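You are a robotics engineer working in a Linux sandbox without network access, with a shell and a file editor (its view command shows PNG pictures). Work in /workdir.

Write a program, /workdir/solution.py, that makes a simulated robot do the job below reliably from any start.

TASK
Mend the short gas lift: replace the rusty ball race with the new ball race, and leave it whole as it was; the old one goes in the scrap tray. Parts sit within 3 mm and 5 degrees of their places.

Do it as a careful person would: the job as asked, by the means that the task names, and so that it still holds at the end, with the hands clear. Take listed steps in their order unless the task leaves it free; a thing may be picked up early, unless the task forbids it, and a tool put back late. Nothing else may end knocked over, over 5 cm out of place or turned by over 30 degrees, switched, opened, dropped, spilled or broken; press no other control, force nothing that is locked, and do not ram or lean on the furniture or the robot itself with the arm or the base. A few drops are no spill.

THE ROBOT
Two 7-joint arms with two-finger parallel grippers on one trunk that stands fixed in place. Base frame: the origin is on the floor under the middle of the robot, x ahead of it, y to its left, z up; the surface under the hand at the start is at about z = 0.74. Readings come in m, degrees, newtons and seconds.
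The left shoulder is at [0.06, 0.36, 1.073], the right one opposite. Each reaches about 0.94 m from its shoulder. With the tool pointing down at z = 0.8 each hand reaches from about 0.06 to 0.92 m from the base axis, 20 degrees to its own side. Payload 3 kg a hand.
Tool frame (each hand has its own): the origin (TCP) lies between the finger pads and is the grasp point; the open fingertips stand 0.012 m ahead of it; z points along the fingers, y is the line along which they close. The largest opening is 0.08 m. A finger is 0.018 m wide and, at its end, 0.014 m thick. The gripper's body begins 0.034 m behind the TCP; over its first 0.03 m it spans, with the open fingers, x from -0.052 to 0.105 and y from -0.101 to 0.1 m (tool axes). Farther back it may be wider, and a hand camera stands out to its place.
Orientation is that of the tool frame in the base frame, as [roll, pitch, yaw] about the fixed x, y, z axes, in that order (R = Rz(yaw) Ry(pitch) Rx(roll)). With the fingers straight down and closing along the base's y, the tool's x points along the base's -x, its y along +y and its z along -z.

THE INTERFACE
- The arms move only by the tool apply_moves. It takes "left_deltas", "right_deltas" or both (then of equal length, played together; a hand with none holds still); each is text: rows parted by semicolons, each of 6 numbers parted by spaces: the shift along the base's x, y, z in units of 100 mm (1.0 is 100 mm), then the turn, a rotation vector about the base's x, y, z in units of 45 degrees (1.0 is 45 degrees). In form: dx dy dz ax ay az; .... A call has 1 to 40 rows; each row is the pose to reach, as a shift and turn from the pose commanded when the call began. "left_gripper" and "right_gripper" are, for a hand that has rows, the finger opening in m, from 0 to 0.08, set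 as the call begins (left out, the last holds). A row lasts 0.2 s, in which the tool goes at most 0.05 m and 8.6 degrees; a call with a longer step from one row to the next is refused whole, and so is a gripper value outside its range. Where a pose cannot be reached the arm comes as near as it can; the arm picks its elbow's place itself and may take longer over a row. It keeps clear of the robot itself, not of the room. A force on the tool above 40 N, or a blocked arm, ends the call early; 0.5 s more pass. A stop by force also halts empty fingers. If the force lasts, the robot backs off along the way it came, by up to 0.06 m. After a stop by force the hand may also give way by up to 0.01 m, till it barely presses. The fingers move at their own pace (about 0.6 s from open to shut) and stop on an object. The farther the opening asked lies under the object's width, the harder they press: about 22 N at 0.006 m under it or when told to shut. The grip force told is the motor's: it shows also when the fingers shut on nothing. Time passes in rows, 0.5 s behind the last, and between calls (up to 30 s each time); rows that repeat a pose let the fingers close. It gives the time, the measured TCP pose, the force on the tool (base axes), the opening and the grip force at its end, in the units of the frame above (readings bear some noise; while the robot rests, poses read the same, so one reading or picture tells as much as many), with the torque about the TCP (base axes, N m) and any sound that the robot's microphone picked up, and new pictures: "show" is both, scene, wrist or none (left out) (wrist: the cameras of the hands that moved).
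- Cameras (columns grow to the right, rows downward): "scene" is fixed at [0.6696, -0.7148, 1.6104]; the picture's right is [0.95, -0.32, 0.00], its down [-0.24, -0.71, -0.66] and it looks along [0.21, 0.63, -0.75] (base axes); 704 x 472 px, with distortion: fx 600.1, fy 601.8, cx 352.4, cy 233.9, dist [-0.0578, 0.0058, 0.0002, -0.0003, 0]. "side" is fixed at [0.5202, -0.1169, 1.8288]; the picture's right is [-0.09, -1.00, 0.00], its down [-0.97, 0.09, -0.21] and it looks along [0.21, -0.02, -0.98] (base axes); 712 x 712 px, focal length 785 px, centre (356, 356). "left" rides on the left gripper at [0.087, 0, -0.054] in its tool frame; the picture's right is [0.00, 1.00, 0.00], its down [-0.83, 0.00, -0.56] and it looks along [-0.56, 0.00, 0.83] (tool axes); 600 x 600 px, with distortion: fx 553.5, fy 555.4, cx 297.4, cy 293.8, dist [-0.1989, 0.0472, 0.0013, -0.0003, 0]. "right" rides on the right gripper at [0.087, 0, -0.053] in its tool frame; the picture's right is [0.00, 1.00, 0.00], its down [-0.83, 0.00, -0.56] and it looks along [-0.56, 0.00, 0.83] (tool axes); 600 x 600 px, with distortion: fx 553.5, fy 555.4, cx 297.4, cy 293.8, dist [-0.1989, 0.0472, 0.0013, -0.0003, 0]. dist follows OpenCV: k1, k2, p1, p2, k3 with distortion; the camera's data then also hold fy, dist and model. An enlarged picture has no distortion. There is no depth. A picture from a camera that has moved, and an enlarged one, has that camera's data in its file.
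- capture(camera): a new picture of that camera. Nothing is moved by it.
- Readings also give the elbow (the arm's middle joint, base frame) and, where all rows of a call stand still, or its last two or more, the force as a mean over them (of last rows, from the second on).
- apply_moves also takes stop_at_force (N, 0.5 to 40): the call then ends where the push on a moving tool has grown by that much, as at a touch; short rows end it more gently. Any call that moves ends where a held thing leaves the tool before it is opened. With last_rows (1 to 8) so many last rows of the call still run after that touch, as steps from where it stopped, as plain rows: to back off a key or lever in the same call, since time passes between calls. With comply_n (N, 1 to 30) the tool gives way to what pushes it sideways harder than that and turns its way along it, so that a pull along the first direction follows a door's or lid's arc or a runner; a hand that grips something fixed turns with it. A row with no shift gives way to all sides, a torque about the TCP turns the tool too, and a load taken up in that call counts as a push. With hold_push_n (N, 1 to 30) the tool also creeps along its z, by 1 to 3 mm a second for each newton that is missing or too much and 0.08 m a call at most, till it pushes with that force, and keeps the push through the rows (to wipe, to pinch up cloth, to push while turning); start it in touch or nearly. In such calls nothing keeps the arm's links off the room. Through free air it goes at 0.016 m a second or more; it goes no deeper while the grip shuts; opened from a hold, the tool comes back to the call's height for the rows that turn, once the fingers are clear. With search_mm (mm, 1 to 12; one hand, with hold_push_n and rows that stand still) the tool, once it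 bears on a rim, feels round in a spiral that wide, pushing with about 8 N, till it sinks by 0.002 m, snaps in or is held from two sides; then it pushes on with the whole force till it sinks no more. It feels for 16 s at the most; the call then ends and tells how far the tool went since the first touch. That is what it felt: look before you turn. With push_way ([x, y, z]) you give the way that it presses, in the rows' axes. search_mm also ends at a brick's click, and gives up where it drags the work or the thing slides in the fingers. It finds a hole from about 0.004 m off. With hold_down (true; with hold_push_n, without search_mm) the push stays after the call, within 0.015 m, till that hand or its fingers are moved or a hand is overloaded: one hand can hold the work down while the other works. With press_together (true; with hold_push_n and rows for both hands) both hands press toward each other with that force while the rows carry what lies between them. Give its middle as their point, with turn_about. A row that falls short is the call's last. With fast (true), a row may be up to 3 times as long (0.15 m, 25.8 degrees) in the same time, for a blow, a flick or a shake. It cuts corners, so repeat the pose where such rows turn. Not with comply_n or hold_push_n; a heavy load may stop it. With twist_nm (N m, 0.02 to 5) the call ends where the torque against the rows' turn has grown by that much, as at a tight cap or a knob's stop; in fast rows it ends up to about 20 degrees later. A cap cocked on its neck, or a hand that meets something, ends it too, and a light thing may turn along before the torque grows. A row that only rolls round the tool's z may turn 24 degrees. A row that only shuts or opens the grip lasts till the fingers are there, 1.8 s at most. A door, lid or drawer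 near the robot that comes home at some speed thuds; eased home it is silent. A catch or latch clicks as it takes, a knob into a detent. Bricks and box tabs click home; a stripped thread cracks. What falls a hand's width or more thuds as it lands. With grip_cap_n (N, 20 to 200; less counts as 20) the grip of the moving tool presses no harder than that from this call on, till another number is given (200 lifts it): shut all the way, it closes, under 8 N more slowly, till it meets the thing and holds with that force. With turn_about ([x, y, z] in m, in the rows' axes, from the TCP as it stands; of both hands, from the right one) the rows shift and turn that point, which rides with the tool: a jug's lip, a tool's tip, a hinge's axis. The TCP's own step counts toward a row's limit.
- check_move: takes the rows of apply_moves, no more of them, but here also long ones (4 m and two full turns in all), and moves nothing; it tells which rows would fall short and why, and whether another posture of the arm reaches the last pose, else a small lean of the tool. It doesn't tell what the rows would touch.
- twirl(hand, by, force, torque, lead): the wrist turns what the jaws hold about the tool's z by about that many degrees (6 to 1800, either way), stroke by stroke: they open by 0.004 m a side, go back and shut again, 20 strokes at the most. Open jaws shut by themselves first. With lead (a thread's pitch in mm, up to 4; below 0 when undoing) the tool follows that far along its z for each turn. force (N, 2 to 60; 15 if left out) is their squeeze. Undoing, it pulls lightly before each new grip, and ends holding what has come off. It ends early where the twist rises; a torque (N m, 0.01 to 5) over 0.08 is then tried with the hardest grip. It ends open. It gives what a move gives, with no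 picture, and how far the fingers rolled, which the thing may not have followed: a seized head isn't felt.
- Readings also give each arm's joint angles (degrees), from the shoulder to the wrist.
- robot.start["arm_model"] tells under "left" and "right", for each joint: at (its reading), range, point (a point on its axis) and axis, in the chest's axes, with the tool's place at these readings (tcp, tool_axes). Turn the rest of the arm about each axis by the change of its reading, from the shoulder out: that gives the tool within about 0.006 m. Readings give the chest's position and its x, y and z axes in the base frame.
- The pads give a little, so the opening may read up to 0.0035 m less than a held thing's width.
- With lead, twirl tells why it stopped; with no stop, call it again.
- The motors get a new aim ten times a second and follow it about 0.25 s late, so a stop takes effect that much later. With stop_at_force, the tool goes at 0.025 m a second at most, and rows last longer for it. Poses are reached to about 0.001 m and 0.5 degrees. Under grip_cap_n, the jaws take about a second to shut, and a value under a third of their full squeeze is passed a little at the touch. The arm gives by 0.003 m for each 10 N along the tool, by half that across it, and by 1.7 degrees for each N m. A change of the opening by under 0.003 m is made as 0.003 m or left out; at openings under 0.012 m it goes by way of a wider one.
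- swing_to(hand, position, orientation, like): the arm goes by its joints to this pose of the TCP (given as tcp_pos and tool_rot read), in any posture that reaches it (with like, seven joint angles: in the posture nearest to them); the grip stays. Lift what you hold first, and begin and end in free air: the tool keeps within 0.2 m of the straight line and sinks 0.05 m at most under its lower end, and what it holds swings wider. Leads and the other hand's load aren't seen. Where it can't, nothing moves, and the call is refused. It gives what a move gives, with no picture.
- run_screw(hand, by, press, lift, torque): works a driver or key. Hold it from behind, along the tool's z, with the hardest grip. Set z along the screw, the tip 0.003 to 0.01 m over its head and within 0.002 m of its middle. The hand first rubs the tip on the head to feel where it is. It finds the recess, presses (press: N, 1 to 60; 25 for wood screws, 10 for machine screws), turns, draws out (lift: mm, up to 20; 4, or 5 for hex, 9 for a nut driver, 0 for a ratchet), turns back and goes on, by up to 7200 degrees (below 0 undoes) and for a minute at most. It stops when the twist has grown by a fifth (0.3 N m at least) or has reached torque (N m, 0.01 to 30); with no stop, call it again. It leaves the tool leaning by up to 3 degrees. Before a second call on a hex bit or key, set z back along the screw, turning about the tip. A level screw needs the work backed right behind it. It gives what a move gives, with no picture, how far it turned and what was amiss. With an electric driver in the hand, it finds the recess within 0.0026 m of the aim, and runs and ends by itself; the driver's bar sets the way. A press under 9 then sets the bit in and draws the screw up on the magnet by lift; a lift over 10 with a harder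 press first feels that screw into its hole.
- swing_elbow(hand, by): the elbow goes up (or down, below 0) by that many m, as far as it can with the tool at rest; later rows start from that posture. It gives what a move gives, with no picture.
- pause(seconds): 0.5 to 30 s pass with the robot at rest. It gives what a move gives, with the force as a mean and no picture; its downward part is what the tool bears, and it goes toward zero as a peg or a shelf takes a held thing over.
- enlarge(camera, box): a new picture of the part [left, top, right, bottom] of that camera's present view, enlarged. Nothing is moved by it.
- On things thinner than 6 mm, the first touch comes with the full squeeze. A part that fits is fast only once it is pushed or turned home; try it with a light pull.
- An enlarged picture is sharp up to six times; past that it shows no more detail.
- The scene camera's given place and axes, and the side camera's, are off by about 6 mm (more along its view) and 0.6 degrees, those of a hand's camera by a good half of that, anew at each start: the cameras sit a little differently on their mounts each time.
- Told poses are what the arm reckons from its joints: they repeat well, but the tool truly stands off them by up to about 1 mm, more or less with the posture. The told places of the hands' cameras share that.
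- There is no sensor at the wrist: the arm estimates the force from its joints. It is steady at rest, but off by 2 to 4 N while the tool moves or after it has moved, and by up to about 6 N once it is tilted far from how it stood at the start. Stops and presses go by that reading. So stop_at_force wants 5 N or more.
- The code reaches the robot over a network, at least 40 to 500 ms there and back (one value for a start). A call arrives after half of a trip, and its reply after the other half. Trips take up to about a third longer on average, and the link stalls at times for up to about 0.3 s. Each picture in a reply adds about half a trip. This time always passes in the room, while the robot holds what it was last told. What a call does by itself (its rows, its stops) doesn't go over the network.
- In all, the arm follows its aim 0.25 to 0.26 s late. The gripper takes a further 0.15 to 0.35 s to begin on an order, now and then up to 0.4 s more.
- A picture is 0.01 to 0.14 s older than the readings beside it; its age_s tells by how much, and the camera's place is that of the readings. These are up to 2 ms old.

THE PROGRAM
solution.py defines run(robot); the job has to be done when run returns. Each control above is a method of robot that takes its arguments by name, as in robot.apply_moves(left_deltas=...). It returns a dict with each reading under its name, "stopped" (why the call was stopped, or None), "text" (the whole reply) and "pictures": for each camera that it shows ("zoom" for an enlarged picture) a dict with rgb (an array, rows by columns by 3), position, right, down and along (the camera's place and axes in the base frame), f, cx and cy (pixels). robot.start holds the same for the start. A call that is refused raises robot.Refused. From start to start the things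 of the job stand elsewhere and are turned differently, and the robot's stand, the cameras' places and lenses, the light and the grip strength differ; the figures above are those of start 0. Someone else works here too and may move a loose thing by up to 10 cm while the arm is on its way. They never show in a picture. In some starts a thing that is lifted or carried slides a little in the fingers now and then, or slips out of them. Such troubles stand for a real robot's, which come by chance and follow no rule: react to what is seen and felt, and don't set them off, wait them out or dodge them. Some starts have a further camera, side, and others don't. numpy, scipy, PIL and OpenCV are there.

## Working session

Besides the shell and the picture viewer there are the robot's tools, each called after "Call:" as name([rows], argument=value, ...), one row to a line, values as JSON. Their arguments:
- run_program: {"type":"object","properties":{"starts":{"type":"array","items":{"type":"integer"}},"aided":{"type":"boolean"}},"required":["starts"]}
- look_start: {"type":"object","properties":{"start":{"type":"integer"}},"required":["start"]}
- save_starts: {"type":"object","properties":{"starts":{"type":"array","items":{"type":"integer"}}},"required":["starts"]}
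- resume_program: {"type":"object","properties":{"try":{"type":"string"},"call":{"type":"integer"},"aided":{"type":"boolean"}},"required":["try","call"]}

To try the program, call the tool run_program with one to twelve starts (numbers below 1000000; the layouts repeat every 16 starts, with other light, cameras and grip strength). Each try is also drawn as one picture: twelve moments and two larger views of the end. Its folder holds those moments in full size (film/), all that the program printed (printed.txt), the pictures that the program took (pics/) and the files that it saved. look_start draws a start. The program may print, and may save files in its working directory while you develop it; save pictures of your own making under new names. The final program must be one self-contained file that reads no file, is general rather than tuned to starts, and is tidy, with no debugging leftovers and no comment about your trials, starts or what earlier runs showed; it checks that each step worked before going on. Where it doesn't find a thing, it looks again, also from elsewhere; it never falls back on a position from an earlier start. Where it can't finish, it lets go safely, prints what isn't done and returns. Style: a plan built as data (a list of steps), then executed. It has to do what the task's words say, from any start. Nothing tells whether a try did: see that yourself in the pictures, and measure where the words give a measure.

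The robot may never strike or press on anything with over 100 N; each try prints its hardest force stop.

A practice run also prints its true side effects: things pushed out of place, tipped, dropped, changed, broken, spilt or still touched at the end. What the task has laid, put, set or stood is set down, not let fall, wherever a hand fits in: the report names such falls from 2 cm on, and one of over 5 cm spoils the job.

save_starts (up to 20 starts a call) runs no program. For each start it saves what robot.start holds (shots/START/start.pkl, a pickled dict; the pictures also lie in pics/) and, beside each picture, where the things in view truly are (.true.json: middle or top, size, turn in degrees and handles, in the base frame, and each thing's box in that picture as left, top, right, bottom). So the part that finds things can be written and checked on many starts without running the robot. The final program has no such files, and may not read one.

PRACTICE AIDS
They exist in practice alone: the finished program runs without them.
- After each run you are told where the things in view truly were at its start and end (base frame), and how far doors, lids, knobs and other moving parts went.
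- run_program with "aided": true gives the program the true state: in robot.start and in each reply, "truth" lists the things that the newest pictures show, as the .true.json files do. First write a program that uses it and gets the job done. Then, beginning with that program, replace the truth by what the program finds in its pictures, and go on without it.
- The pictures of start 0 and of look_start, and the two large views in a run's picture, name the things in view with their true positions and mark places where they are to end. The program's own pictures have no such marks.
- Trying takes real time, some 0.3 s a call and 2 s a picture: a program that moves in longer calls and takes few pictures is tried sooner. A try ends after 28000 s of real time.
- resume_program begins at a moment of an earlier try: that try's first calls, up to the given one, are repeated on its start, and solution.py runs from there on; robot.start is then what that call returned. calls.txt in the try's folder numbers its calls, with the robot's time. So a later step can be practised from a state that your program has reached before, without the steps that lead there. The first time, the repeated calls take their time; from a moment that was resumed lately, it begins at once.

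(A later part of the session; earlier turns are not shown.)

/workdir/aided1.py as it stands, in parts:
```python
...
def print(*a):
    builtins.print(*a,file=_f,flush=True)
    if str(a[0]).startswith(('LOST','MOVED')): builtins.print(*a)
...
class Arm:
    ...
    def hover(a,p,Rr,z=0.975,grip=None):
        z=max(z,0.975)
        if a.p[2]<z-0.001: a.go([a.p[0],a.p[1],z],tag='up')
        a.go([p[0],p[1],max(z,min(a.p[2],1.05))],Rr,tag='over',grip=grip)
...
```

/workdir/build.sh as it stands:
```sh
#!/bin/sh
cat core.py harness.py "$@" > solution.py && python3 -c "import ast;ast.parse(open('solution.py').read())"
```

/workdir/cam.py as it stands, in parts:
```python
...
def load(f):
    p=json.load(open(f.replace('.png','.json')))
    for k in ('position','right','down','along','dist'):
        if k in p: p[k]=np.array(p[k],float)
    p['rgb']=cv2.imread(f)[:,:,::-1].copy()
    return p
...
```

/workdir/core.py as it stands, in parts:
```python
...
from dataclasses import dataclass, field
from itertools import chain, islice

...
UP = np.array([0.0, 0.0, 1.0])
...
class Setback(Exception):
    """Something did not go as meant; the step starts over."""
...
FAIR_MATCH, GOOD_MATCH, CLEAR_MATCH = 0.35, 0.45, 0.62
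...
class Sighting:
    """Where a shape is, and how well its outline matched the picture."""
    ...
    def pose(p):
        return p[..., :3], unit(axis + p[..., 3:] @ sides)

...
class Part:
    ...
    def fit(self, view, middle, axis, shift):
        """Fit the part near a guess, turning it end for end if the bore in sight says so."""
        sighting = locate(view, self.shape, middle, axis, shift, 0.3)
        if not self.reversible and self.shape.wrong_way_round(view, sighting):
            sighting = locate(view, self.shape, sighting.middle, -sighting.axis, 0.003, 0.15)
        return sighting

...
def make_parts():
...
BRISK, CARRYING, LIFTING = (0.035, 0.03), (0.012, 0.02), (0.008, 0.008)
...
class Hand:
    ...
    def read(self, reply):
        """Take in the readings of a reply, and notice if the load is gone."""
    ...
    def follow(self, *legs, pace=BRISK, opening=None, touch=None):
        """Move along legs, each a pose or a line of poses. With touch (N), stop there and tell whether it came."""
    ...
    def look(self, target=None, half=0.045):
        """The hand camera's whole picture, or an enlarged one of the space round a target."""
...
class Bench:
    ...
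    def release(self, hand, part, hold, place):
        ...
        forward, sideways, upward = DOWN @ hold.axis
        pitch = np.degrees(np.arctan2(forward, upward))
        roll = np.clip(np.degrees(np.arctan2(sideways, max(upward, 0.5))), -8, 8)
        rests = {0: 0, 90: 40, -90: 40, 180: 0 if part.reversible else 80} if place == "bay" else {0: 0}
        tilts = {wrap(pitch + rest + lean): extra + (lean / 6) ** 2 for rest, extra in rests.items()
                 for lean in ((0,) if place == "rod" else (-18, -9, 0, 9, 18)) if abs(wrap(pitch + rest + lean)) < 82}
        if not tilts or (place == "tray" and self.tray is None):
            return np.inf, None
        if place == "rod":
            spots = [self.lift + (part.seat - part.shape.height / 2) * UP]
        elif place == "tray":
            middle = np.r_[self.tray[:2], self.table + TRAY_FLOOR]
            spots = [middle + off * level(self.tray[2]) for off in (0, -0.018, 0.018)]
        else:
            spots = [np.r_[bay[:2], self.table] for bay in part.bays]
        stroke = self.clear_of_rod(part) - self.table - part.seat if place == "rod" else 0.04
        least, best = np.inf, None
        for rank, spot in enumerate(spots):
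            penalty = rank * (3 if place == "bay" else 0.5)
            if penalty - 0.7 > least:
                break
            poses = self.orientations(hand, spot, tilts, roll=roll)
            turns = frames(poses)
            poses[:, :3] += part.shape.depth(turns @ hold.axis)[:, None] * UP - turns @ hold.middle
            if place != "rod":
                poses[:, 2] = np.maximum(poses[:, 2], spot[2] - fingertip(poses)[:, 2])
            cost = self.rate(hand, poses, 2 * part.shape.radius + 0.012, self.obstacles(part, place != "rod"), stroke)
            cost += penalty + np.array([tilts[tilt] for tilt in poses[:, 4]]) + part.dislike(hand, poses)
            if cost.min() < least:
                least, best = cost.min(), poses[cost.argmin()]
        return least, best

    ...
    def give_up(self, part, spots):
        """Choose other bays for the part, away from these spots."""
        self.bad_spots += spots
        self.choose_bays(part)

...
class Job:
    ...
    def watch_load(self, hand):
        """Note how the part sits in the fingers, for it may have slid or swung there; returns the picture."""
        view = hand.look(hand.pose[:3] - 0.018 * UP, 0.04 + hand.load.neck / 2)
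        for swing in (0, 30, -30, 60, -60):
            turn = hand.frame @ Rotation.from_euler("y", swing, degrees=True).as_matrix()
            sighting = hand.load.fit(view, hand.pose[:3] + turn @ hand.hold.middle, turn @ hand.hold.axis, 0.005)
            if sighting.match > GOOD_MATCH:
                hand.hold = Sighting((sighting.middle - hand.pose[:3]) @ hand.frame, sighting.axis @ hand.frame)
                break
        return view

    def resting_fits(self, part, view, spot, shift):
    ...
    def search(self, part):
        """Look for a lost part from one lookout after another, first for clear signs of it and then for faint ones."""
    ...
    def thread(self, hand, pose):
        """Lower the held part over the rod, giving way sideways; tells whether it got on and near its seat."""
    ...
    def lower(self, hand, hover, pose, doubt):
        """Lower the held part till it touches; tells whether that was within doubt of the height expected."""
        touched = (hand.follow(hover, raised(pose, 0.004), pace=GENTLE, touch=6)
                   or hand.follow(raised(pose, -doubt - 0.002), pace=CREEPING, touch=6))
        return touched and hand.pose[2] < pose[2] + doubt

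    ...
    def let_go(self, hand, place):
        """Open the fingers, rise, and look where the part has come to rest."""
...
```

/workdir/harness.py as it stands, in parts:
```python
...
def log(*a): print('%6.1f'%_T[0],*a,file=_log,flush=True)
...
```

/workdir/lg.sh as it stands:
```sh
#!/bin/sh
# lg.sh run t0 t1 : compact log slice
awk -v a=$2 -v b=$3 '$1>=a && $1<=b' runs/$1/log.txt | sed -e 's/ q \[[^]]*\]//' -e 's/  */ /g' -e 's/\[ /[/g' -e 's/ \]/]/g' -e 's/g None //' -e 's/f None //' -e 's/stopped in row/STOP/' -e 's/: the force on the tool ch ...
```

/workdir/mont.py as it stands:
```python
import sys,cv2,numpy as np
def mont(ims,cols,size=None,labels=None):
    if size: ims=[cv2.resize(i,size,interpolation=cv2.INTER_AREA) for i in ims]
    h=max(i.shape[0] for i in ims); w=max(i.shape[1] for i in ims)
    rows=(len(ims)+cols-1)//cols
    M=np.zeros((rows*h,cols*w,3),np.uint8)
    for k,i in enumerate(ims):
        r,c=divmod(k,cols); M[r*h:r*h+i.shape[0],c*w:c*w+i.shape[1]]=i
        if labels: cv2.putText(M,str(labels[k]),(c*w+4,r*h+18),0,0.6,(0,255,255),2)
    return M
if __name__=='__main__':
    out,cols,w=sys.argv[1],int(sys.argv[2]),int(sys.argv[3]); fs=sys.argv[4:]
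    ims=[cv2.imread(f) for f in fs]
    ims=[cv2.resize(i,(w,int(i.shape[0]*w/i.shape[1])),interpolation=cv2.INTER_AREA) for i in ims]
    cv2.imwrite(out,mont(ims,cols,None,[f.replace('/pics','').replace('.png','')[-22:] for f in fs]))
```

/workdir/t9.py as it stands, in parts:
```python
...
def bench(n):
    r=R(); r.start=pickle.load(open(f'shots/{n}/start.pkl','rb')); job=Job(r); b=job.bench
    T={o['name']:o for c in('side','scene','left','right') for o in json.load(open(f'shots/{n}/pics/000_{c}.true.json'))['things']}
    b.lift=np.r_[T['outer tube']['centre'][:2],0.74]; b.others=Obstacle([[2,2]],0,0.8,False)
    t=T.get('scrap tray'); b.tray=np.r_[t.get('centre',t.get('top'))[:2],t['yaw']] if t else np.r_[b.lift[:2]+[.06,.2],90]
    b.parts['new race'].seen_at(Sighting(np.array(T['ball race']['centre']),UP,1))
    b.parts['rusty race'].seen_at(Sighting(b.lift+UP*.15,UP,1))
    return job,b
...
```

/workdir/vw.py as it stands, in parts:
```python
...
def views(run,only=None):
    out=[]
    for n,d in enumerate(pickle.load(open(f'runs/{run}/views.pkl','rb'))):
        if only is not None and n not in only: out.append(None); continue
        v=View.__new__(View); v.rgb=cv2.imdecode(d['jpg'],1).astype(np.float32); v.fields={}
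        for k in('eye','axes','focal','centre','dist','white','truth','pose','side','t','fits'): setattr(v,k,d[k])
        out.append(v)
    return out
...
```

View /workdir/runs/019_start259/film.png

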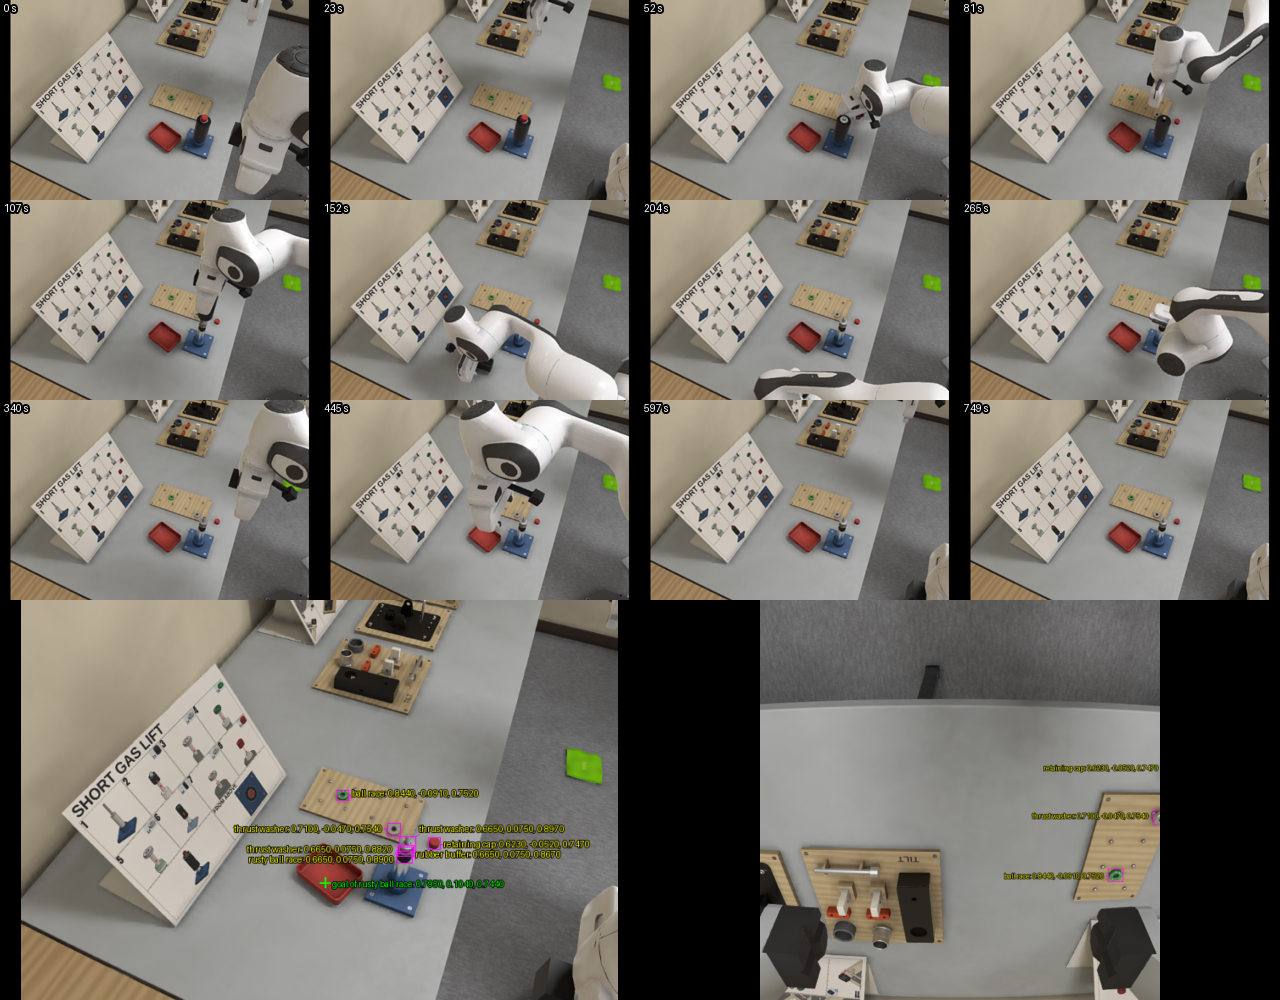

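```bash
cd /workdir && ./lg.sh 019_start259 160 190 175 | head -40; python3 vw.py 019_start259 24 25 26 27 30 33; ls runs/019_start259 runs/019_start259/film; grep -n "" runs/019_start259/calls.txt | sed -n 75,100p | cut -c1-150
```

```text
 161.6 l n 20 [0.7037 0.2523 0.831] [-179. -66. 44.] F [-2.7, 4.9, -2.8] w 0.0495 
 161.6 fit v25 TUBE [0.7042 0.2515 0.8315] [0.11 0.1 0.99] m 0.74 d [0.4 0.4 0.1] col [0.06 -0.1 -1.37] 0.8s
 164.8 l n 9 f 6 [0.7035 0.2526 0.81] [180. -66. 45.] F [-3.6, 5.7, -2.0] w 0.0497 STOP 8 (left hand) touch
 165.9 l n 2 [0.7031 0.2535 0.8308] [180. -66. 46.] F [-3.3, 5.3, -3.1] w 0.0497 
 174.6 l n 40 [0.748 0.2684 0.8307] [179. -66. -111.] F [1.9, -1.7, -3.0] w 0.0497 
 176.9 l n 9 [0.7847 0.2673 0.8308] [-179. -66. -60.] F [3.0, 1.0, -2.6] w 0.0497 
 176.9 fit v26 TUBE [0.7896 0.2608 0.8254] [-0.11 0.13 0.98] m 0.28 d [5.8 -6.2 -5.9] col [0.04 -0.03 -1.22] 0.8s
 176.9 fit v26 TUBE [0.7897 0.262 0.8287] [-0.11 0.15 0.98] m 0.26 d [6. -5.2 -2.4] col [0.03 -0.02 -1.19] 0.7s
 176.9 fit v26 TUBE [0.7802 0.2631 0.8249] [0.02 -0.76 0.64] m 0.22 d [-3.8 -3.7 -6.4] col [0.03 -0.01 -1.14] 0.7s
 176.9 fit v26 TUBE [0.7835 0.2733 0.8244] [-0.29 0.83 0.48] m 0.10 d [-0.1 6.1 -6.5] col [0.05 -0.05 -1.32] 0.7s
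 176.9 fit v26 TUBE [0.7847 0.2607 0.8367] [0.12 -0.93 0.36] m 0.23 d [0.6 -5.8 5.5] col [0.05 -0.05 -1.14] 0.7s
 182.9 l n 9 f 6 [0.7858 0.2689 0.8099] [-179. -66. -60.] F [4.2, -0.4, -2.0] w 0.0497 STOP 9 (left hand) touch
 184.0 l n 2 [0.7851 0.2686 0.8303] [-180. -66. -60.] F [3.6, 0.8, -3.8] w 0.0497 
 187.9 l n 16 [0.64 0.2032 0.8299] [180. -66. -135.] F [1.6, -1.8, -1.6] w 0.0497 
 187.9 fit v27 TUBE [0.6359 0.1975 0.8254] [0.11 0.14 0.98] m 0.28 d [-3.6 -6.5 -5.] col [0.01 0.02 -0.35] 0.8s
 187.9 fit v27 TUBE [0.6359 0.1978 0.8286] [0.13 0.14 0.98] m 0.27 d [-3.7 -6.3 -1.7] col [0.01 0.02 -0.35] 0.7s
 187.9 fit v27 TUBE [0.6418 0.2079 0.8253] [-0.74 -0.35 0.57] m 0.15 d [2.5 4.1 -5.1] col [0.01 0.02 -0.24] 0.7s
 187.9 fit v27 TUBE [0.6456 0.2104 0.8236] [0.81 0.34 0.48] m 0.14 d [5.9 6.2 -6.4] col [0.01 0.03 -0.22] 0.7s
 187.9 fit v27 TUBE [0.6367 0.206 0.833] [-0.91 -0.34 0.22] m 0.18 d [-2.4 2.4 2.7] col [0.01 0.02 -0.35] 0.6s
runs/019_start259:
calls.txt
film
film.png
log.txt
pics
printed.txt
solution.py
views.pkl

runs/019_start259/film:
00_0s.png
01_23s.png
02_52s.png
03_81s.png
04_107s.png
05_152s.png
06_204s.png
07_265s.png
08_340s.png
09_445s.png
10_597s.png
11_749s.png
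75:75 156.0 s apply_moves
76:76 156.1 s enlarge
77:77 161.6 s apply_moves
78:78 161.7 s enlarge
79:79 164.8 s apply_moves
80:80 165.9 s apply_moves
81:81 174.6 s apply_moves
82:82 176.9 s apply_moves
83:83 177.0 s enlarge
84:84 182.9 s apply_moves
85:85 184.0 s apply_moves
86:86 187.9 s apply_moves
87:87 187.9 s enlarge
88:88 193.8 s apply_moves
89:89 194.9 s apply_moves
90:90 197.7 s apply_moves
91:91 197.8 s enlarge
92:92 203.4 s apply_moves
93:93 204.4 s apply_moves
94:94 207.3 s apply_moves
95:95 207.3 s enlarge
96:96 212.6 s apply_moves
97:97 213.7 s apply_moves
98:98 215.0 s apply_moves
99:99 215.1 s enlarge
100:100 222.0 s apply_moves
```

View /workdir/v/a.png

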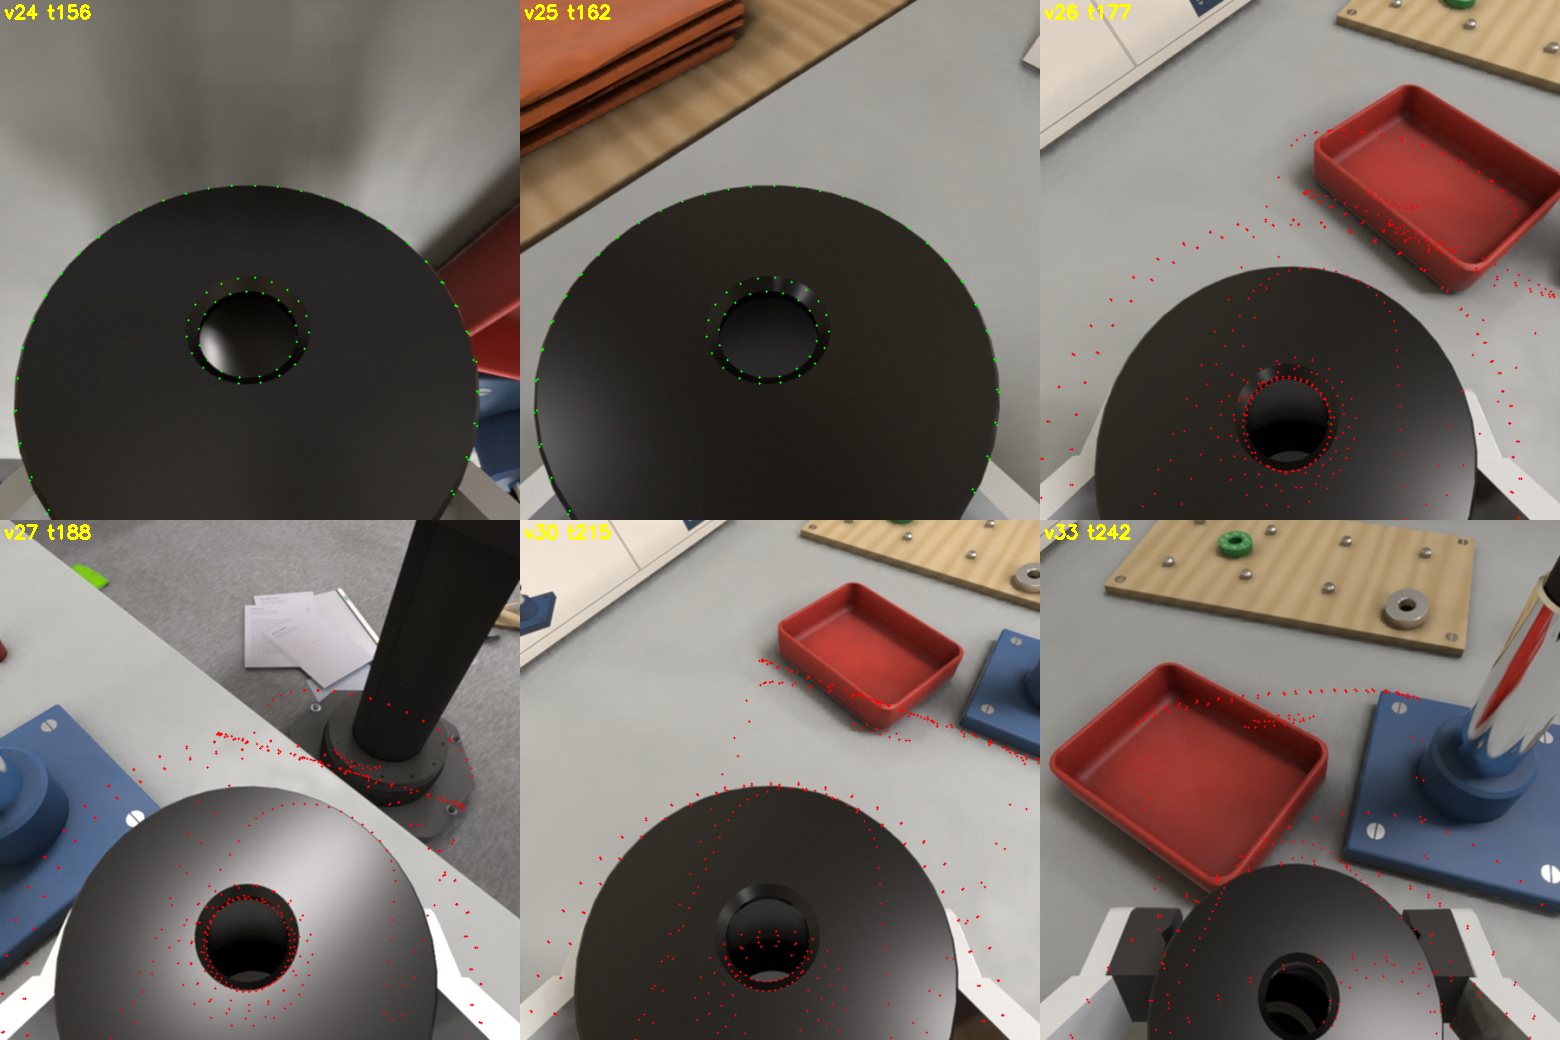

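```bash
cd /workdir && cat > t22.py <<'E'
# in-hand fits that moved or failed, in natural runs
import glob,re
for f in sorted(glob.glob('runs/0*/log.txt')):
    run=f.split('/')[1]
    if run[:3] not in ('015','016','018','019','020','021','022','023'): continue
    L=open(f).read().split('\n'); held=None; last=None
    for l in L:
        m=re.search(r'PUT (.*?) (bay|rod|tray) bay',l)
        if m: held=m.group(1); seen=set()
        if held and re.search(r' g 0\.0[1-9]',l): held=None
        if 'slipped' in l: print(run,l[:7],'SLIP',last[:110] if last else '')
        if ' n ' in l: last=re.sub(r' +',' ',l[7:])
        m=re.search(r'fit (v\d+) (\w+) .* m (\S+) d \[(.*?)\]',l)
        if held and m and m.group(2)!='ROD_TIP' and m.group(1) not in seen:
            seen.add(m.group(1)); d=[float(x) for x in m.group(4).split()]
            if float(m.group(3))<0.46 or abs(d[2])>2.4: print(run,l[:7],held,m.group(1),m.group(3),d)
E
python3 t22.py | cut -c1-170
```

```text
015_start201  368.9  SLIP  r n 30 g None f None [ 0.6825 -0.196 0.7895] [-180. -0. -180.] F [-0.8, 0.4, 1.2] w 0.0 q [ 13 40 2 104 -2 36
015_start203  293.7  SLIP  r n 31 g None f None [ 0.6824 -0.302 0.7891] [-180. -0. -150.] F [2.1, 1.3, 1.6] w 0.0 q [ -7 39 12 109 -14 3
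015_start205   50.0  SLIP  r n 30 g None f None [ 0.6781 -0.1386 0.8339] [ 180. 0. -180.] F [-0.2, -0.5, 0.1] w 0.0 q [ 13 37 8 102 -7 4
015_start207  142.8  SLIP  r n 6 g None f None [ 0.6643 -0.0261 0.9531] [-180. -0. -150.] F [-0.3, -0.6, -1.0] w 0.0 q [ 10 34 24 91 -15
015_start207  163.6  upper washer v26 0.11 [-5.0, -0.4, 4.9]
015_start207  166.8  SLIP  r n 34 g None f None [ 0.6645 -0.0254 0.9547] [ 180. 0. -180.] F [0.6, 1.1, -0.4] w 0.0 q [ 13 33 20 91 -12 5
015_start207  298.0  SLIP  r n 33 g None f None [ 0.7203 -0.1856 0.7901] [ 180. 0. -180.] F [1.1, -1.3, -1.5] w 0.0 q [ 4 46 12 94 -13 4
015_start210  158.0  SLIP  r n 34 g None f None [ 0.6905 -0.0984 0.9337] [ 180. -0. -150.] F [-2.5, -1.2, -0.9] w 0.0 q [ 2 34 25 94 -16
015_start211   44.8  cap v11 0.45 [-0.1, 0.1, -0.6]
016_start214  152.2  SLIP  r n 12 g None f 6 [ 0.7695 -0.3238 0.7595] [-180. -0. -180.] F [-1.2, -1.7, 1.4] w 0.0162 q [-14 56 21 83 -24
016_start214  220.0  SLIP  r n 22 g None f None [ 0.7399 -0.1402 0.8107] [-180. 0. -116.] F [0.1, -0.9, -0.8] w 0.0 q [ -9 56 36 83 -37 
016_start214  302.4  SLIP  l n 5 g None f None [0.7834 0.0121 0.8701] [180. 10. 150.] F [-1.2, -0.6, -1.1] w 0.032 q [ 10 59 25 64 -26 5
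016_start214  386.4  SLIP  r n 15 g None f None [0.6578 0.0052 0.9548] [ 180. 0. -120.] F [-1.4, 1.5, -0.8] w 0.0 q [ -1 41 42 87 -30 63
016_start216  319.4  SLIP  r n 30 g None f None [ 0.7203 -0.0136 0.9228] [ 180. 5. -159.] F [-0.9, -1.0, -0.4] w 0.0 q [24 42 5 81 -5 53
016_start218  197.6  SLIP  r n 21 g None f None [ 0.6867 -0.1636 0.9585] [-180. 0. -165.] F [-0.1, -3.1, 0.8] w 0.0 q [ 2 26 18 101 -9 5
018_start240  278.3  SLIP  r n 5 g None f None [ 0.7673 -0.42 0.7844] [ 180. 0. -165.] F [-0.2, -2.3, -0.2] w 0.0 q [-10 51 6 86 -7 44 -
018_start241  277.8  tube v46 0.67 [-0.3, -0.1, 2.6]
018_start244  318.5  SLIP  r n 33 g None f None [ 0.6902 -0.1006 0.9338] [-180. -0. -180.] F [0.5, -0.5, -2.4] w 0.0 q [ 5 33 20 94 -13 
018_start247  253.5  SLIP  r n 5 g None f None [ 0.8007 -0.0685 0.8726] [ 180. 5. -150.] F [0.1, -0.2, 0.0] w 0.0342 q [ 9 60 21 59 -20 
019_start252   86.4  SLIP  r n 32 g None f None [ 0.7005 -0.1274 0.9137] [180. -0. 180.] F [2.0, -0.4, 0.9] w 0.0 q [ 6 34 16 95 -11 52 
019_start253  284.4  SLIP  r n 37 g None f None [ 0.7897 -0.2972 0.7895] [-180. 0. -150.] F [0.7, -1.0, -1.7] w 0.0 q [-15 58 27 77 -29 
019_start256   47.7  SLIP  r n 18 g None f None [ 0.6445 -0.0258 0.9142] [-180. 0. -143.] F [1.0, -1.0, 1.9] w 0.0 q [ 15 33 17 97 -12 5
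019_start259   80.8  SLIP  r n 31 g None f None [ 0.7152 -0.0476 0.8875] [ 180. 0. -180.] F [0.6, 0.1, 0.6] w 0.0 q [ 11 45 19 82 -16 56
019_start259  111.8  SLIP  l n 21 g None f None [0.6981 0.2271 0.8749] [-180. 0. 180.] F [-0.2, 0.2, 0.8] w 0.0299 q [ -5 33 18 104 -14 
019_start259  176.9  tube v26 0.28 [5.8, -6.2, -5.9]
019_start259  187.9  tube v27 0.28 [-3.6, -6.5, -5.0]
019_start259  197.7  tube v28 0.26 [-2.5, -6.0, 3.7]
019_start259  207.3  tube v29 0.26 [2.9, -5.2, -6.3]
019_start259  215.0  tube v30 0.27 [4.4, -5.7, -6.5]
019_start259  222.0  tube v31 0.27 [4.4, -5.6, -6.5]
019_start259  231.3  tube v32 0.28 [4.2, -5.7, -6.5]
019_start259  241.8  tube v33 0.17 [-5.1, 3.0, -6.5]
019_start259  251.1  tube v34 0.22 [-1.2, 2.7, -6.4]
019_start259  262.6  SLIP  l n 40 g None f None [0.5995 0.0492 0.9586] [-180. -66. -91.] F [3.7, 0.1, -1.2] w 0.0317 q [ 6 21 12 119 82 
019_start260  222.9  SLIP  r n 18 g None f None [ 0.694 -0.111 0.8523] [-180. 0. -95.] F [0.3, 1.0, -1.5] w 0.0 q [-13 48 42 94 -39 53 -
019_start261  113.8  tube v19 0.69 [-0.5, -0.1, -3.0]
019_start261  147.1  SLIP  r n 36 g None f None [ 0.6872 -0.0133 0.9204] [-180. -0. -180.] F [-0.8, 0.8, 0.4] w 0.0 q [ 14 41 20 84 -15 
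```

```bash
cd /workdir && python3 - <<'E'
s=open('core.py').read()
def rep(old,new):
    global s
    assert s.count(old)==1,(old,s.count(old))
    s=s.replace(old,new)
rep('''        view = hand.look(hand.pose[:3] - 0.018 * UP, 0.04 + hand.load.neck / 2)
        for swing in (0, 30, -30, 60, -60):
            turn = hand.frame @ Rotation.from_euler("y", swing, degrees=True).as_matrix()
            sighting = hand.load.fit(view, hand.pose[:3] + turn @ hand.hold.middle, turn @ hand.hold.axis, 0.005)
            if sighting.match > GOOD_MATCH:
                hand.hold = Sighting((sighting.middle - hand.pose[:3]) @ hand.frame, sighting.axis @ hand.frame)
                break
        return view
''','''        part, hold, tcp = hand.load, hand.hold, hand.pose[:3]
        view = hand.look(tcp - 0.018 * UP, 0.04 + part.neck / 2)
        slides = np.arange(0, part.shape.height / 2, 0.007)
        for swing, slide in product((0, 30, -30, 60, -60), slides):
            turn = hand.frame @ Rotation.from_euler("y", swing, degrees=True).as_matrix()
            sighting = part.fit(view, tcp + turn @ hold.middle - slide * UP, turn @ hold.axis, 0.005)
            if sighting.match > GOOD_MATCH:
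                hand.hold = Sighting((sighting.middle - tcp) @ hand.frame, sighting.axis @ hand.frame)
                break
        return view
''')
rep('from itertools import chain, islice','from itertools import chain, islice, product')
open('core.py','w').write(s)
E
cat > t23.py <<'E'
from vw import *
import time
V=views('019_start259',range(24,35)); P=make_parts()['tube']
for k in range(25,35):
    v=V[k]; nm,m0,a0,*_=v.fits[0]; out=[]
    for sl in np.arange(0,0.0527,0.007):
        s=P.fit(v,m0-sl*UP,a0,0.005); out.append('%.2f%s'%(s.match,((s.middle-m0)*1000).round().astype(int)))
    print(k,*out)
E
python3 t23.py
```

```text
25 0.74[0 0 0] 0.56[ 1  1 -1] 0.18[  2   3 -12] 0.13[  3   4 -15] 0.14[ -4  -6 -26] 0.10[ -1  -2 -33] 0.10[ -1   0 -36] 0.16[  3   0 -55]
26 0.28[ 6 -6 -6] 0.56[ -2   6 -13] 0.78[ -1   5 -15] 0.77[ -1   4 -15] 0.29[  6  -4 -22] 0.15[  4  -2 -31] 0.18[  6  -4 -38] 0.16[  2  -7 -46]
27 0.28[-4 -6 -5] 0.75[  5   4 -13] 0.85[  4   3 -14] 0.83[  4   2 -15] 0.29[ -3  -3 -22] 0.17[ -2  -1 -29] 0.20[  0  -7 -36] 0.19[ -6  -6 -43]
28 0.26[-3 -6  4] 0.74[  4   4 -13] 0.86[  4   3 -14] 0.85[  3   3 -15] 0.28[ -2  -5 -22] 0.23[ -4  -6 -41] 0.22[ -1  -6 -37] 0.23[ -6  -4 -43]
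29 0.26[ 3 -5 -6] 0.68[ -2   6 -13] 0.79[ -1   4 -14] 0.78[ -1   4 -15] 0.27[  6  -6 -22] 0.14[  3  -3 -30] 0.15[  6  -1 -41] 0.12[ -1   4 -50]
30 0.27[ 4 -6 -6] 0.71[ -2   5 -13] 0.80[ -1   4 -14] 0.77[ -1   4 -15] 0.28[  4  -6 -22] 0.14[  4  -2 -29] 0.15[  5  -4 -38] 0.16[  6  -1 -43]
31 0.27[ 4 -6 -6] 0.66[ -1   5 -13] 0.77[ -1   4 -14] 0.76[ -1   4 -15] 0.28[  4  -4 -22] 0.19[  6  -2 -33] 0.18[  6  -5 -36] 0.16[ -1  -5 -43]
32 0.28[ 4 -6 -6] 0.59[ -3   5 -13] 0.78[ -1   4 -15] 0.78[ -1   4 -15] 0.29[  5  -5 -22] 0.19[  4  -7 -40] 0.19[  4  -7 -40] 0.18[ -2  -7 -44]
33 0.17[-5  3 -6] 0.20[ -1   2 -13] 0.38[ -1   1 -20] 0.32[ -1   1 -27] 0.45[  1   5 -34] 0.59[  0   4 -37] 0.59[  1   4 -37] 0.43[  0   1 -43]
34 0.22[-1  3 -6] 0.23[  0   3 -10] 0.38[ -1   1 -20] 0.38[ -1   1 -20] 0.51[  1   5 -34] 0.64[  1   3 -37] 0.63[  0   4 -37] 0.45[ -1   1 -43]
```

```bash
cd /workdir && python3 - <<'E'
s=open('core.py').read()
def rep(old,new):
    global s
    assert s.count(old)==1,(old,s.count(old))
    s=s.replace(old,new)
rep('''            if sighting.match > GOOD_MATCH:
                hand.hold = Sighting((sighting.middle - tcp) @ hand.frame, sighting.axis @ hand.frame)
                break
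''','''            if sighting.match > GOOD_MATCH:
                if np.linalg.norm((sighting.middle - tcp) @ hand.frame - hold.middle) > 0.004:
                    sighting = part.fit(view, sighting.middle, sighting.axis, 0.005)
                hand.hold = Sighting((sighting.middle - tcp) @ hand.frame, sighting.axis @ hand.frame)
                break
''')
rep('''            if place == "rod":
                down = self.thread(hand, pose)
                if not down and turn > 2:
                    place = "bay"
            else:
                down = self.lower(hand, hover, pose, 0.005 + 0.001 * turn)
                if not down and place == "bay":
                    bench.give_up(part, [pose[:3]])
            if down:
                break
            hand.follow(np.r_[hand.pose[:2], hover[2], hand.pose[3:]], pace=CARRYING)
            looked = False
        else:
            raise Setback("the part would not go down")
        self.let_go(hand, place)
''','''            down = self.thread(hand, pose) if place == "rod" else self.lower(hand, hover, pose, 0.005 + 0.001 * turn)
            if down:
                return self.let_go(hand, place)
            hand.follow(np.r_[hand.pose[:2], hover[2], hand.pose[3:]], pace=CARRYING)
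            hold, looked = hand.hold, False
            self.watch_load(hand)
            slid = np.linalg.norm(hand.hold.middle - hold.middle) > 0.004
            if place == "bay" and not slid:
                bench.give_up(part, [pose[:3]])
            if place == "rod" and not slid and turn > 2:
                place = "bay"
        raise Setback("the part would not go down")
''')
open('core.py','w').write(s)
E
sed -n '/    def put(self/,/    def let_go/p' core.py; ./build.sh
```

```text
    def put(self, hand, place):
        """Set the held part down at the place or, if the hand cannot do that, in its bay; then look at it."""
        bench, part = self.bench, hand.load
        self.watch_load(hand)
        looked = False
        for turn in range(10):
            cost, pose = bench.release(hand, part, hand.hold, place)
            if not np.isfinite(cost):
                if place == "bay":
                    bench.give_up(part, part.bays)
                place, looked = "bay", False
                continue
            rise = {"rod": bench.clear_of_rod(part) - bench.table - part.seat, "tray": 0.08, "bay": 0.035}[place]
            hover = raised(pose, rise)
            if not (looked and alike(hand.pose, hover)):
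                with part.trying(hand, pose):
                    self.travel(hand, hover)
                view, looked = self.watch_load(hand), True
                if place == "rod" and not part.neck and abs(pose[4]) < 30:
                    bench.find_rod_tip(view)
                if place == "tray":
                    self.watch_tray(hand)
                continue
            down = self.thread(hand, pose) if place == "rod" else self.lower(hand, hover, pose, 0.005 + 0.001 * turn)
            if down:
                return self.let_go(hand, place)
            hand.follow(np.r_[hand.pose[:2], hover[2], hand.pose[3:]], pace=CARRYING)
            hold, looked = hand.hold, False
            self.watch_load(hand)
            slid = np.linalg.norm(hand.hold.middle - hold.middle) > 0.004
            if place == "bay" and not slid:
                bench.give_up(part, [pose[:3]])
            if place == "rod" and not slid and turn > 2:
                place = "bay"
        raise Setback("the part would not go down")

    def let_go(self, hand, place):
```

Call:
run_program(starts=[259,264,265,266,267,268,269,270,271,272,273,274])

```text
start 259: the program ran to its end; ended at 360 s after 191 calls; force stops 0; side effects: none; picture: runs/020_start259/film.png
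truly, at the start (base frame, m): ball race middle [0.844, -0.091, 0.752], turned 151.0 degrees; outer tube middle [0.665, 0.075, 0.852], turned -90.0 degrees; thrust washer middle [0.665, 0.075, 0.908], turned -90.0 degrees; retaining cap middle [0.665, 0.075, 0.92], turned -90.0 degrees; scrap tray top [0.795, 0.104, 0.744], turned -19.0 degrees
truly, at the end (base frame, m): ball race middle [0.665, 0.075, 0.89], turned 153.0 degrees; outer tube middle [0.666, 0.075, 0.852], turned -90.0 degrees; thrust washer middle [0.665, 0.075, 0.908], turned -91.0 degrees; retaining cap middle [0.665, 0.075, 0.92], turned -135.0 degrees; rusty ball race middle [0.794, 0.104, 0.748], turned 14.0 degrees; scrap tray top [0.795, 0.104, 0.744], turned -19.0 degrees
  80.1 SETBACK the part slipped out of the fingers
  88.6 found top washer [ 0.7354 -0.0945  0.7501] [0. 0. 1.] 1s
 139.2 SETBACK the part slipped out of the fingers
 146.3 found upper washer [0.6929 0.0115 0.7436] [0. 0. 1.] 1s
 230.7 SETBACK a finger met something
 356.0 found rusty race [0.7929 0.105  0.7469] [0. 0. 1.] 1s
The gas lift is whole again with the new race; the rusty one is in the scrap tray.
 359.9 end cpu 33

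start 264: the program ran to its end; ended at 227 s after 93 calls; force stops 0; side effects: gl cap on the floor; picture: runs/020_start264/film.png
truly, at the start (base frame, m): ball race middle [0.833, -0.07, 0.752], turned 105.0 degrees; outer tube middle [0.715, 0.075, 0.852], turned -90.0 degrees; thrust washer middle [0.715, 0.075, 0.908], turned -90.0 degrees; retaining cap middle [0.715, 0.075, 0.92], turned -90.0 degrees; scrap tray top [0.775, 0.275, 0.744], turned -90.0 degrees; scrap tray middle [0.775, 0.275, 0.753], turned -90.0 degrees
truly, at the end (base frame, m): ball race middle [0.833, -0.07, 0.752], turned 105.0 degrees; outer tube middle [0.715, 0.075, 0.852], turned -90.0 degrees; thrust washer middle [0.715, 0.075, 0.908], turned -90.0 degrees; retaining cap middle [0.484, 0.184, 0.007], turned -141.0 degrees; scrap tray top [0.775, 0.275, 0.744], turned -90.0 degrees
  54.8 SETBACK the part slipped out of the fingers
 224.1 STUCK the part is nowhere to be seen
Could not pull the cap off: the part is nowhere to be seen.
Not done: pull the cap off; take the top washer off; take the outer tube off; take the upper washer off; put the rusty race in the scrap tray; fit the new race; fit the upper washer; fit the outer tube; fit the top washer; set the cap on the rod; press the cap home; see that the rusty race is still in the tray
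 227.2 end cpu 102

start 265: the program ran to its end; ended at 602 s after 255 calls; force stops 0; side effects: none; picture: runs/020_start265/film.png
truly, at the start (base frame, m): ball race middle [0.865, -0.133, 0.752], turned -21.0 degrees; outer tube middle [0.665, 0.025, 0.852], turned -90.0 degrees; thrust washer middle [0.665, 0.025, 0.908], turned -90.0 degrees; retaining cap middle [0.665, 0.025, 0.92], turned -90.0 degrees; scrap tray top [0.725, 0.225, 0.744], turned -90.0 degrees; scrap tray middle [0.725, 0.225, 0.753], turned -90.0 degrees
truly, at the end (base frame, m): ball race middle [0.665, 0.025, 0.89], turned -14.0 degrees; outer tube middle [0.666, 0.025, 0.852], turned -105.0 degrees; thrust washer middle [0.665, 0.025, 0.908], turned -90.0 degrees; retaining cap middle [0.665, 0.025, 0.92], turned -104.0 degrees; rusty ball race middle [0.725, 0.227, 0.748], turned -67.0 degrees; scrap tray top [0.726, 0.226, 0.744], turned -90.0 degrees
 213.8 SETBACK the part slipped out of the fingers
 222.6 found rusty race [0.707  0.1537 0.7455] [0. 0. 1.] 1s
 230.1 SETBACK the part is not where it was
 247.9 found rusty race [0.7069 0.1534 0.7463] [0. 0. 1.] 1s
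 270.7 SETBACK a finger met something
 284.3 SETBACK the part is not where it was
 303.8 found rusty race [0.707  0.1537 0.746 ] [0. 0. 1.] 1s
 303.8 DRAG rusty race [0.707  0.1537 0.746 ] [0. 0. 1.]
 326.7 dragged [0.681  0.112  0.7444] [0. 0. 1.]
 326.7 SETBACK the part lay where it could not be grasped
 420.3 SETBACK the part slipped out of the fingers
 429.9 found upper washer [ 0.7273 -0.2002  0.7501] [0. 0. 1.] 1s
 596.8 found rusty race [0.7267 0.2262 0.7482] [0. 0. 1.] 1s
The gas lift is whole again with the new race; the rusty one is in the scrap tray.
 602.0 end cpu 53

start 266: the program ran to its end; ended at 368 s after 186 calls; force stops 0; side effects: none; picture: runs/020_start266/film.png
truly, at the start (base frame, m): ball race middle [0.747, -0.281, 0.752], turned 67.0 degrees; outer tube middle [0.665, -0.125, 0.852], turned -90.0 degrees; thrust washer middle [0.665, -0.125, 0.908], turned -90.0 degrees; retaining cap middle [0.665, -0.125, 0.92], turned -90.0 degrees; scrap tray top [0.725, 0.075, 0.744], turned -90.0 degrees; scrap tray middle [0.725, 0.075, 0.753], turned -90.0 degrees
truly, at the end (base frame, m): ball race middle [0.665, -0.125, 0.89], turned 67.0 degrees; outer tube middle [0.664, -0.125, 0.852], turned -60.0 degrees; thrust washer middle [0.665, -0.125, 0.908], turned -142.0 degrees; retaining cap middle [0.665, -0.125, 0.92], turned -45.0 degrees; rusty ball race middle [0.724, 0.076, 0.748], turned -93.0 degrees; scrap tray top [0.725, 0.075, 0.744], turned -90.0 degrees
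 363.7 found rusty race [0.726  0.0785 0.7489] [0. 0. 1.] 1s
The gas lift is whole again with the new race; the rusty one is in the scrap tray.
 367.9 end cpu 31

start 267: the program ran to its end; ended at 378 s after 187 calls; force stops 0; side effects: none; picture: runs/020_start267/film.png
truly, at the start (base frame, m): ball race middle [0.822, -0.276, 0.755], turned -70.0 degrees; outer tube middle [0.665, -0.075, 0.852], turned -90.0 degrees; thrust washer middle [0.665, -0.075, 0.908], turned -90.0 degrees; retaining cap middle [0.665, -0.075, 0.92], turned -90.0 degrees; scrap tray top [0.725, 0.125, 0.744], turned -90.0 degrees
truly, at the end (base frame, m): ball race middle [0.665, -0.075, 0.89], turned -100.0 degrees; outer tube middle [0.665, -0.075, 0.852], turned -74.0 degrees; thrust washer middle [0.665, -0.075, 0.908], turned -81.0 degrees; retaining cap middle [0.665, -0.075, 0.92], turned -120.0 degrees; rusty ball race middle [0.724, 0.125, 0.748], turned -89.0 degrees; scrap tray top [0.725, 0.125, 0.744], turned -90.0 degrees
 373.2 found rusty race [0.7223 0.1256 0.746 ] [0. 0. 1.] 1s
The gas lift is whole again with the new race; the rusty one is in the scrap tray.
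 377.8 end cpu 31

start 268: the program ran to its end; ended at 427 s after 233 calls; force stops 0; side effects: none; picture: runs/020_start268/film.png
truly, at the start (base frame, m): ball race middle [0.856, -0.182, 0.752], turned 88.0 degrees; outer tube middle [0.665, -0.025, 0.852], turned -90.0 degrees; thrust washer middle [0.665, -0.025, 0.908], turned -90.0 degrees; retaining cap middle [0.665, -0.025, 0.92], turned -90.0 degrees; scrap tray top [0.725, 0.175, 0.744], turned -90.0 degrees
truly, at the end (base frame, m): ball race middle [0.665, -0.025, 0.89], turned -115.0 degrees; outer tube middle [0.666, -0.025, 0.852], turned -60.0 degrees; thrust washer middle [0.665, -0.025, 0.908], turned -90.0 degrees; retaining cap middle [0.665, -0.025, 0.92], turned -170.0 degrees; rusty ball race middle [0.724, 0.175, 0.748], turned -89.0 degrees; scrap tray top [0.725, 0.175, 0.744], turned -90.0 degrees
  51.4 SETBACK the part slipped out of the fingers
  58.6 found cap [0.5524 0.0759 0.746 ] [0. 0. 1.] 1s
 194.2 SETBACK the part slipped out of the fingers
 234.7 found new race [ 0.858  -0.1855  0.7539] [0. 0. 1.] 2s
 249.7 SETBACK the part slipped out of the fingers
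 257.8 found new race [ 0.8285 -0.2047  0.7541] [0. 0. 1.] 1s
 423.7 found rusty race [0.7247 0.1741 0.7482] [0. 0. 1.] 1s
The gas lift is whole again with the new race; the rusty one is in the scrap tray.
 427.4 end cpu 35

start 269: the program ran to its end; ended at 384 s after 190 calls; force stops 0; side effects: none; picture: runs/020_start269/film.png
truly, at the start (base frame, m): ball race middle [0.752, -0.096, 0.752], turned -84.0 degrees; outer tube middle [0.665, 0.025, 0.852], turned -90.0 degrees; thrust washer middle [0.665, 0.025, 0.908], turned -90.0 degrees; retaining cap middle [0.665, 0.025, 0.92], turned -90.0 degrees; scrap tray top [0.725, 0.225, 0.744], turned -90.0 degrees; scrap tray middle [0.725, 0.225, 0.753], turned -90.0 degrees
truly, at the end (base frame, m): ball race middle [0.665, 0.025, 0.89], turned -144.0 degrees; outer tube middle [0.665, 0.025, 0.852], turned -104.0 degrees; thrust washer middle [0.665, 0.025, 0.908], turned -90.0 degrees; retaining cap middle [0.665, 0.025, 0.92], turned -120.0 degrees; rusty ball race middle [0.724, 0.225, 0.748], turned -90.0 degrees; scrap tray top [0.725, 0.225, 0.744], turned -90.0 degrees
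 379.5 found rusty race [0.7224 0.2261 0.7484] [0. 0. 1.] 1s
The gas lift is whole again with the new race; the rusty one is in the scrap tray.
 383.7 end cpu 30

start 270: the program ran to its end; ended at 357 s after 190 calls; force stops 0; side effects: none; picture: runs/020_start270/film.png
truly, at the start (base frame, m): ball race middle [0.773, -0.195, 0.752], turned -112.0 degrees; outer tube middle [0.665, -0.025, 0.852], turned -90.0 degrees; thrust washer middle [0.665, -0.025, 0.908], turned -90.0 degrees; retaining cap middle [0.665, -0.025, 0.92], turned -90.0 degrees; scrap tray top [0.725, 0.175, 0.744], turned -90.0 degrees
truly, at the end (base frame, m): ball race middle [0.665, -0.025, 0.89], turned -112.0 degrees; outer tube middle [0.664, -0.025, 0.852], turned -75.0 degrees; thrust washer middle [0.665, -0.025, 0.908], turned -81.0 degrees; retaining cap middle [0.665, -0.025, 0.92], turned -121.0 degrees; rusty ball race middle [0.724, 0.175, 0.748], turned -90.0 degrees; scrap tray top [0.725, 0.175, 0.744], turned -90.0 degrees
 353.2 found rusty race [0.7239 0.1768 0.7472] [0. 0. 1.] 1s
The gas lift is whole again with the new race; the rusty one is in the scrap tray.
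 356.9 end cpu 30

start 271: the program ran to its end; ended at 405 s after 186 calls; force stops 0; side effects: none; picture: runs/020_start271/film.png
truly, at the start (base frame, m): ball race middle [0.867, -0.19, 0.752], turned -77.0 degrees; outer tube middle [0.665, -0.025, 0.852], turned -90.0 degrees; thrust washer middle [0.665, -0.025, 0.908], turned -90.0 degrees; retaining cap middle [0.665, -0.025, 0.92], turned -90.0 degrees; scrap tray top [0.725, 0.175, 0.744], turned -90.0 degrees; scrap tray middle [0.725, 0.175, 0.753], turned -90.0 degrees
truly, at the end (base frame, m): ball race middle [0.665, -0.025, 0.89], turned -76.0 degrees; outer tube middle [0.665, -0.025, 0.852], turned -60.0 degrees; thrust washer middle [0.665, -0.025, 0.908], turned -81.0 degrees; retaining cap middle [0.665, -0.025, 0.92], turned -120.0 degrees; rusty ball race middle [0.724, 0.175, 0.748], turned -89.0 degrees; scrap tray top [0.725, 0.175, 0.744], turned -90.0 degrees
 400.3 found rusty race [0.7266 0.1747 0.7482] [0. 0. 1.] 1s
The gas lift is whole again with the new race; the rusty one is in the scrap tray.
 405.1 end cpu 30

start 272: the program ran to its end; ended at 360 s after 173 calls; force stops 0; side effects: none; picture: runs/020_start272/film.png
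truly, at the start (base frame, m): ball race middle [0.882, -0.292, 0.752], turned 151.0 degrees; outer tube middle [0.665, -0.125, 0.852], turned -90.0 degrees; thrust washer middle [0.665, -0.125, 0.908], turned -90.0 degrees; retaining cap middle [0.665, -0.125, 0.92], turned -90.0 degrees; scrap tray top [0.725, 0.075, 0.744], turned -90.0 degrees
truly, at the end (base frame, m): ball race middle [0.665, -0.125, 0.89], turned 157.0 degrees; outer tube middle [0.664, -0.125, 0.852], turned -89.0 degrees; thrust washer middle [0.665, -0.126, 0.908], turned -143.0 degrees; retaining cap middle [0.665, -0.125, 0.92], turned -45.0 degrees; rusty ball race middle [0.723, 0.074, 0.748], turned -90.0 degrees; scrap tray top [0.725, 0.075, 0.744], turned -90.0 degrees
 355.6 found rusty race [0.7239 0.0702 0.7485] [0. 0. 1.] 1s
The gas lift is whole again with the new race; the rusty one is in the scrap tray.
 359.8 end cpu 30

start 273: the program ran to its end; ended at 356 s after 189 calls; force stops 0; side effects: none; picture: runs/020_start273/film.png
truly, at the start (base frame, m): ball race middle [0.796, -0.126, 0.752], turned 69.0 degrees; outer tube middle [0.665, 0.025, 0.852], turned -90.0 degrees; thrust washer middle [0.665, 0.025, 0.908], turned -90.0 degrees; retaining cap middle [0.665, 0.025, 0.92], turned -90.0 degrees; scrap tray top [0.772, 0.065, 0.744], turned 98.0 degrees
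truly, at the end (base frame, m): ball race middle [0.665, 0.024, 0.89], turned 70.0 degrees; outer tube middle [0.665, 0.024, 0.852], turned -90.0 degrees; thrust washer middle [0.665, 0.025, 0.908], turned -91.0 degrees; retaining cap middle [0.665, 0.025, 0.92], turned -90.0 degrees; rusty ball race middle [0.768, 0.082, 0.748], turned 10.0 degrees; scrap tray top [0.773, 0.064, 0.744], turned 98.0 degrees
 352.5 found rusty race [0.7706 0.0807 0.7508] [0. 0. 1.] 1s
The gas lift is whole again with the new race; the rusty one is in the scrap tray.
 356.2 end cpu 32

start 274: the program ran to its end; ended at 391 s after 186 calls; force stops 0; side effects: none; picture: runs/020_start274/film.png
truly, at the start (base frame, m): ball race middle [0.874, -0.193, 0.752], turned -25.0 degrees; outer tube middle [0.665, -0.025, 0.852], turned -90.0 degrees; thrust washer middle [0.665, -0.025, 0.908], turned -90.0 degrees; retaining cap middle [0.665, -0.025, 0.92], turned -90.0 degrees; scrap tray top [0.725, 0.175, 0.744], turned -90.0 degrees; scrap tray middle [0.725, 0.175, 0.753], turned -90.0 degrees
truly, at the end (base frame, m): ball race middle [0.665, -0.025, 0.89], turned -68.0 degrees; outer tube middle [0.665, -0.025, 0.852], turned -94.0 degrees; thrust washer middle [0.665, -0.025, 0.908], turned -89.0 degrees; retaining cap middle [0.665, -0.025, 0.92], turned -120.0 degrees; rusty ball race middle [0.724, 0.175, 0.748], turned -84.0 degrees; scrap tray top [0.725, 0.175, 0.744], turned -90.0 degrees
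 155.9 SETBACK the part slipped out of the fingers
 165.4 found upper washer [ 0.7311 -0.1753  0.7501] [-0.    0.01  1.  ] 1s
 386.6 found rusty race [0.7278 0.1752 0.7488] [0. 0. 1.] 1s
The gas lift is whole again with the new race; the rusty one is in the scrap tray.
 391.2 end cpu 30
```

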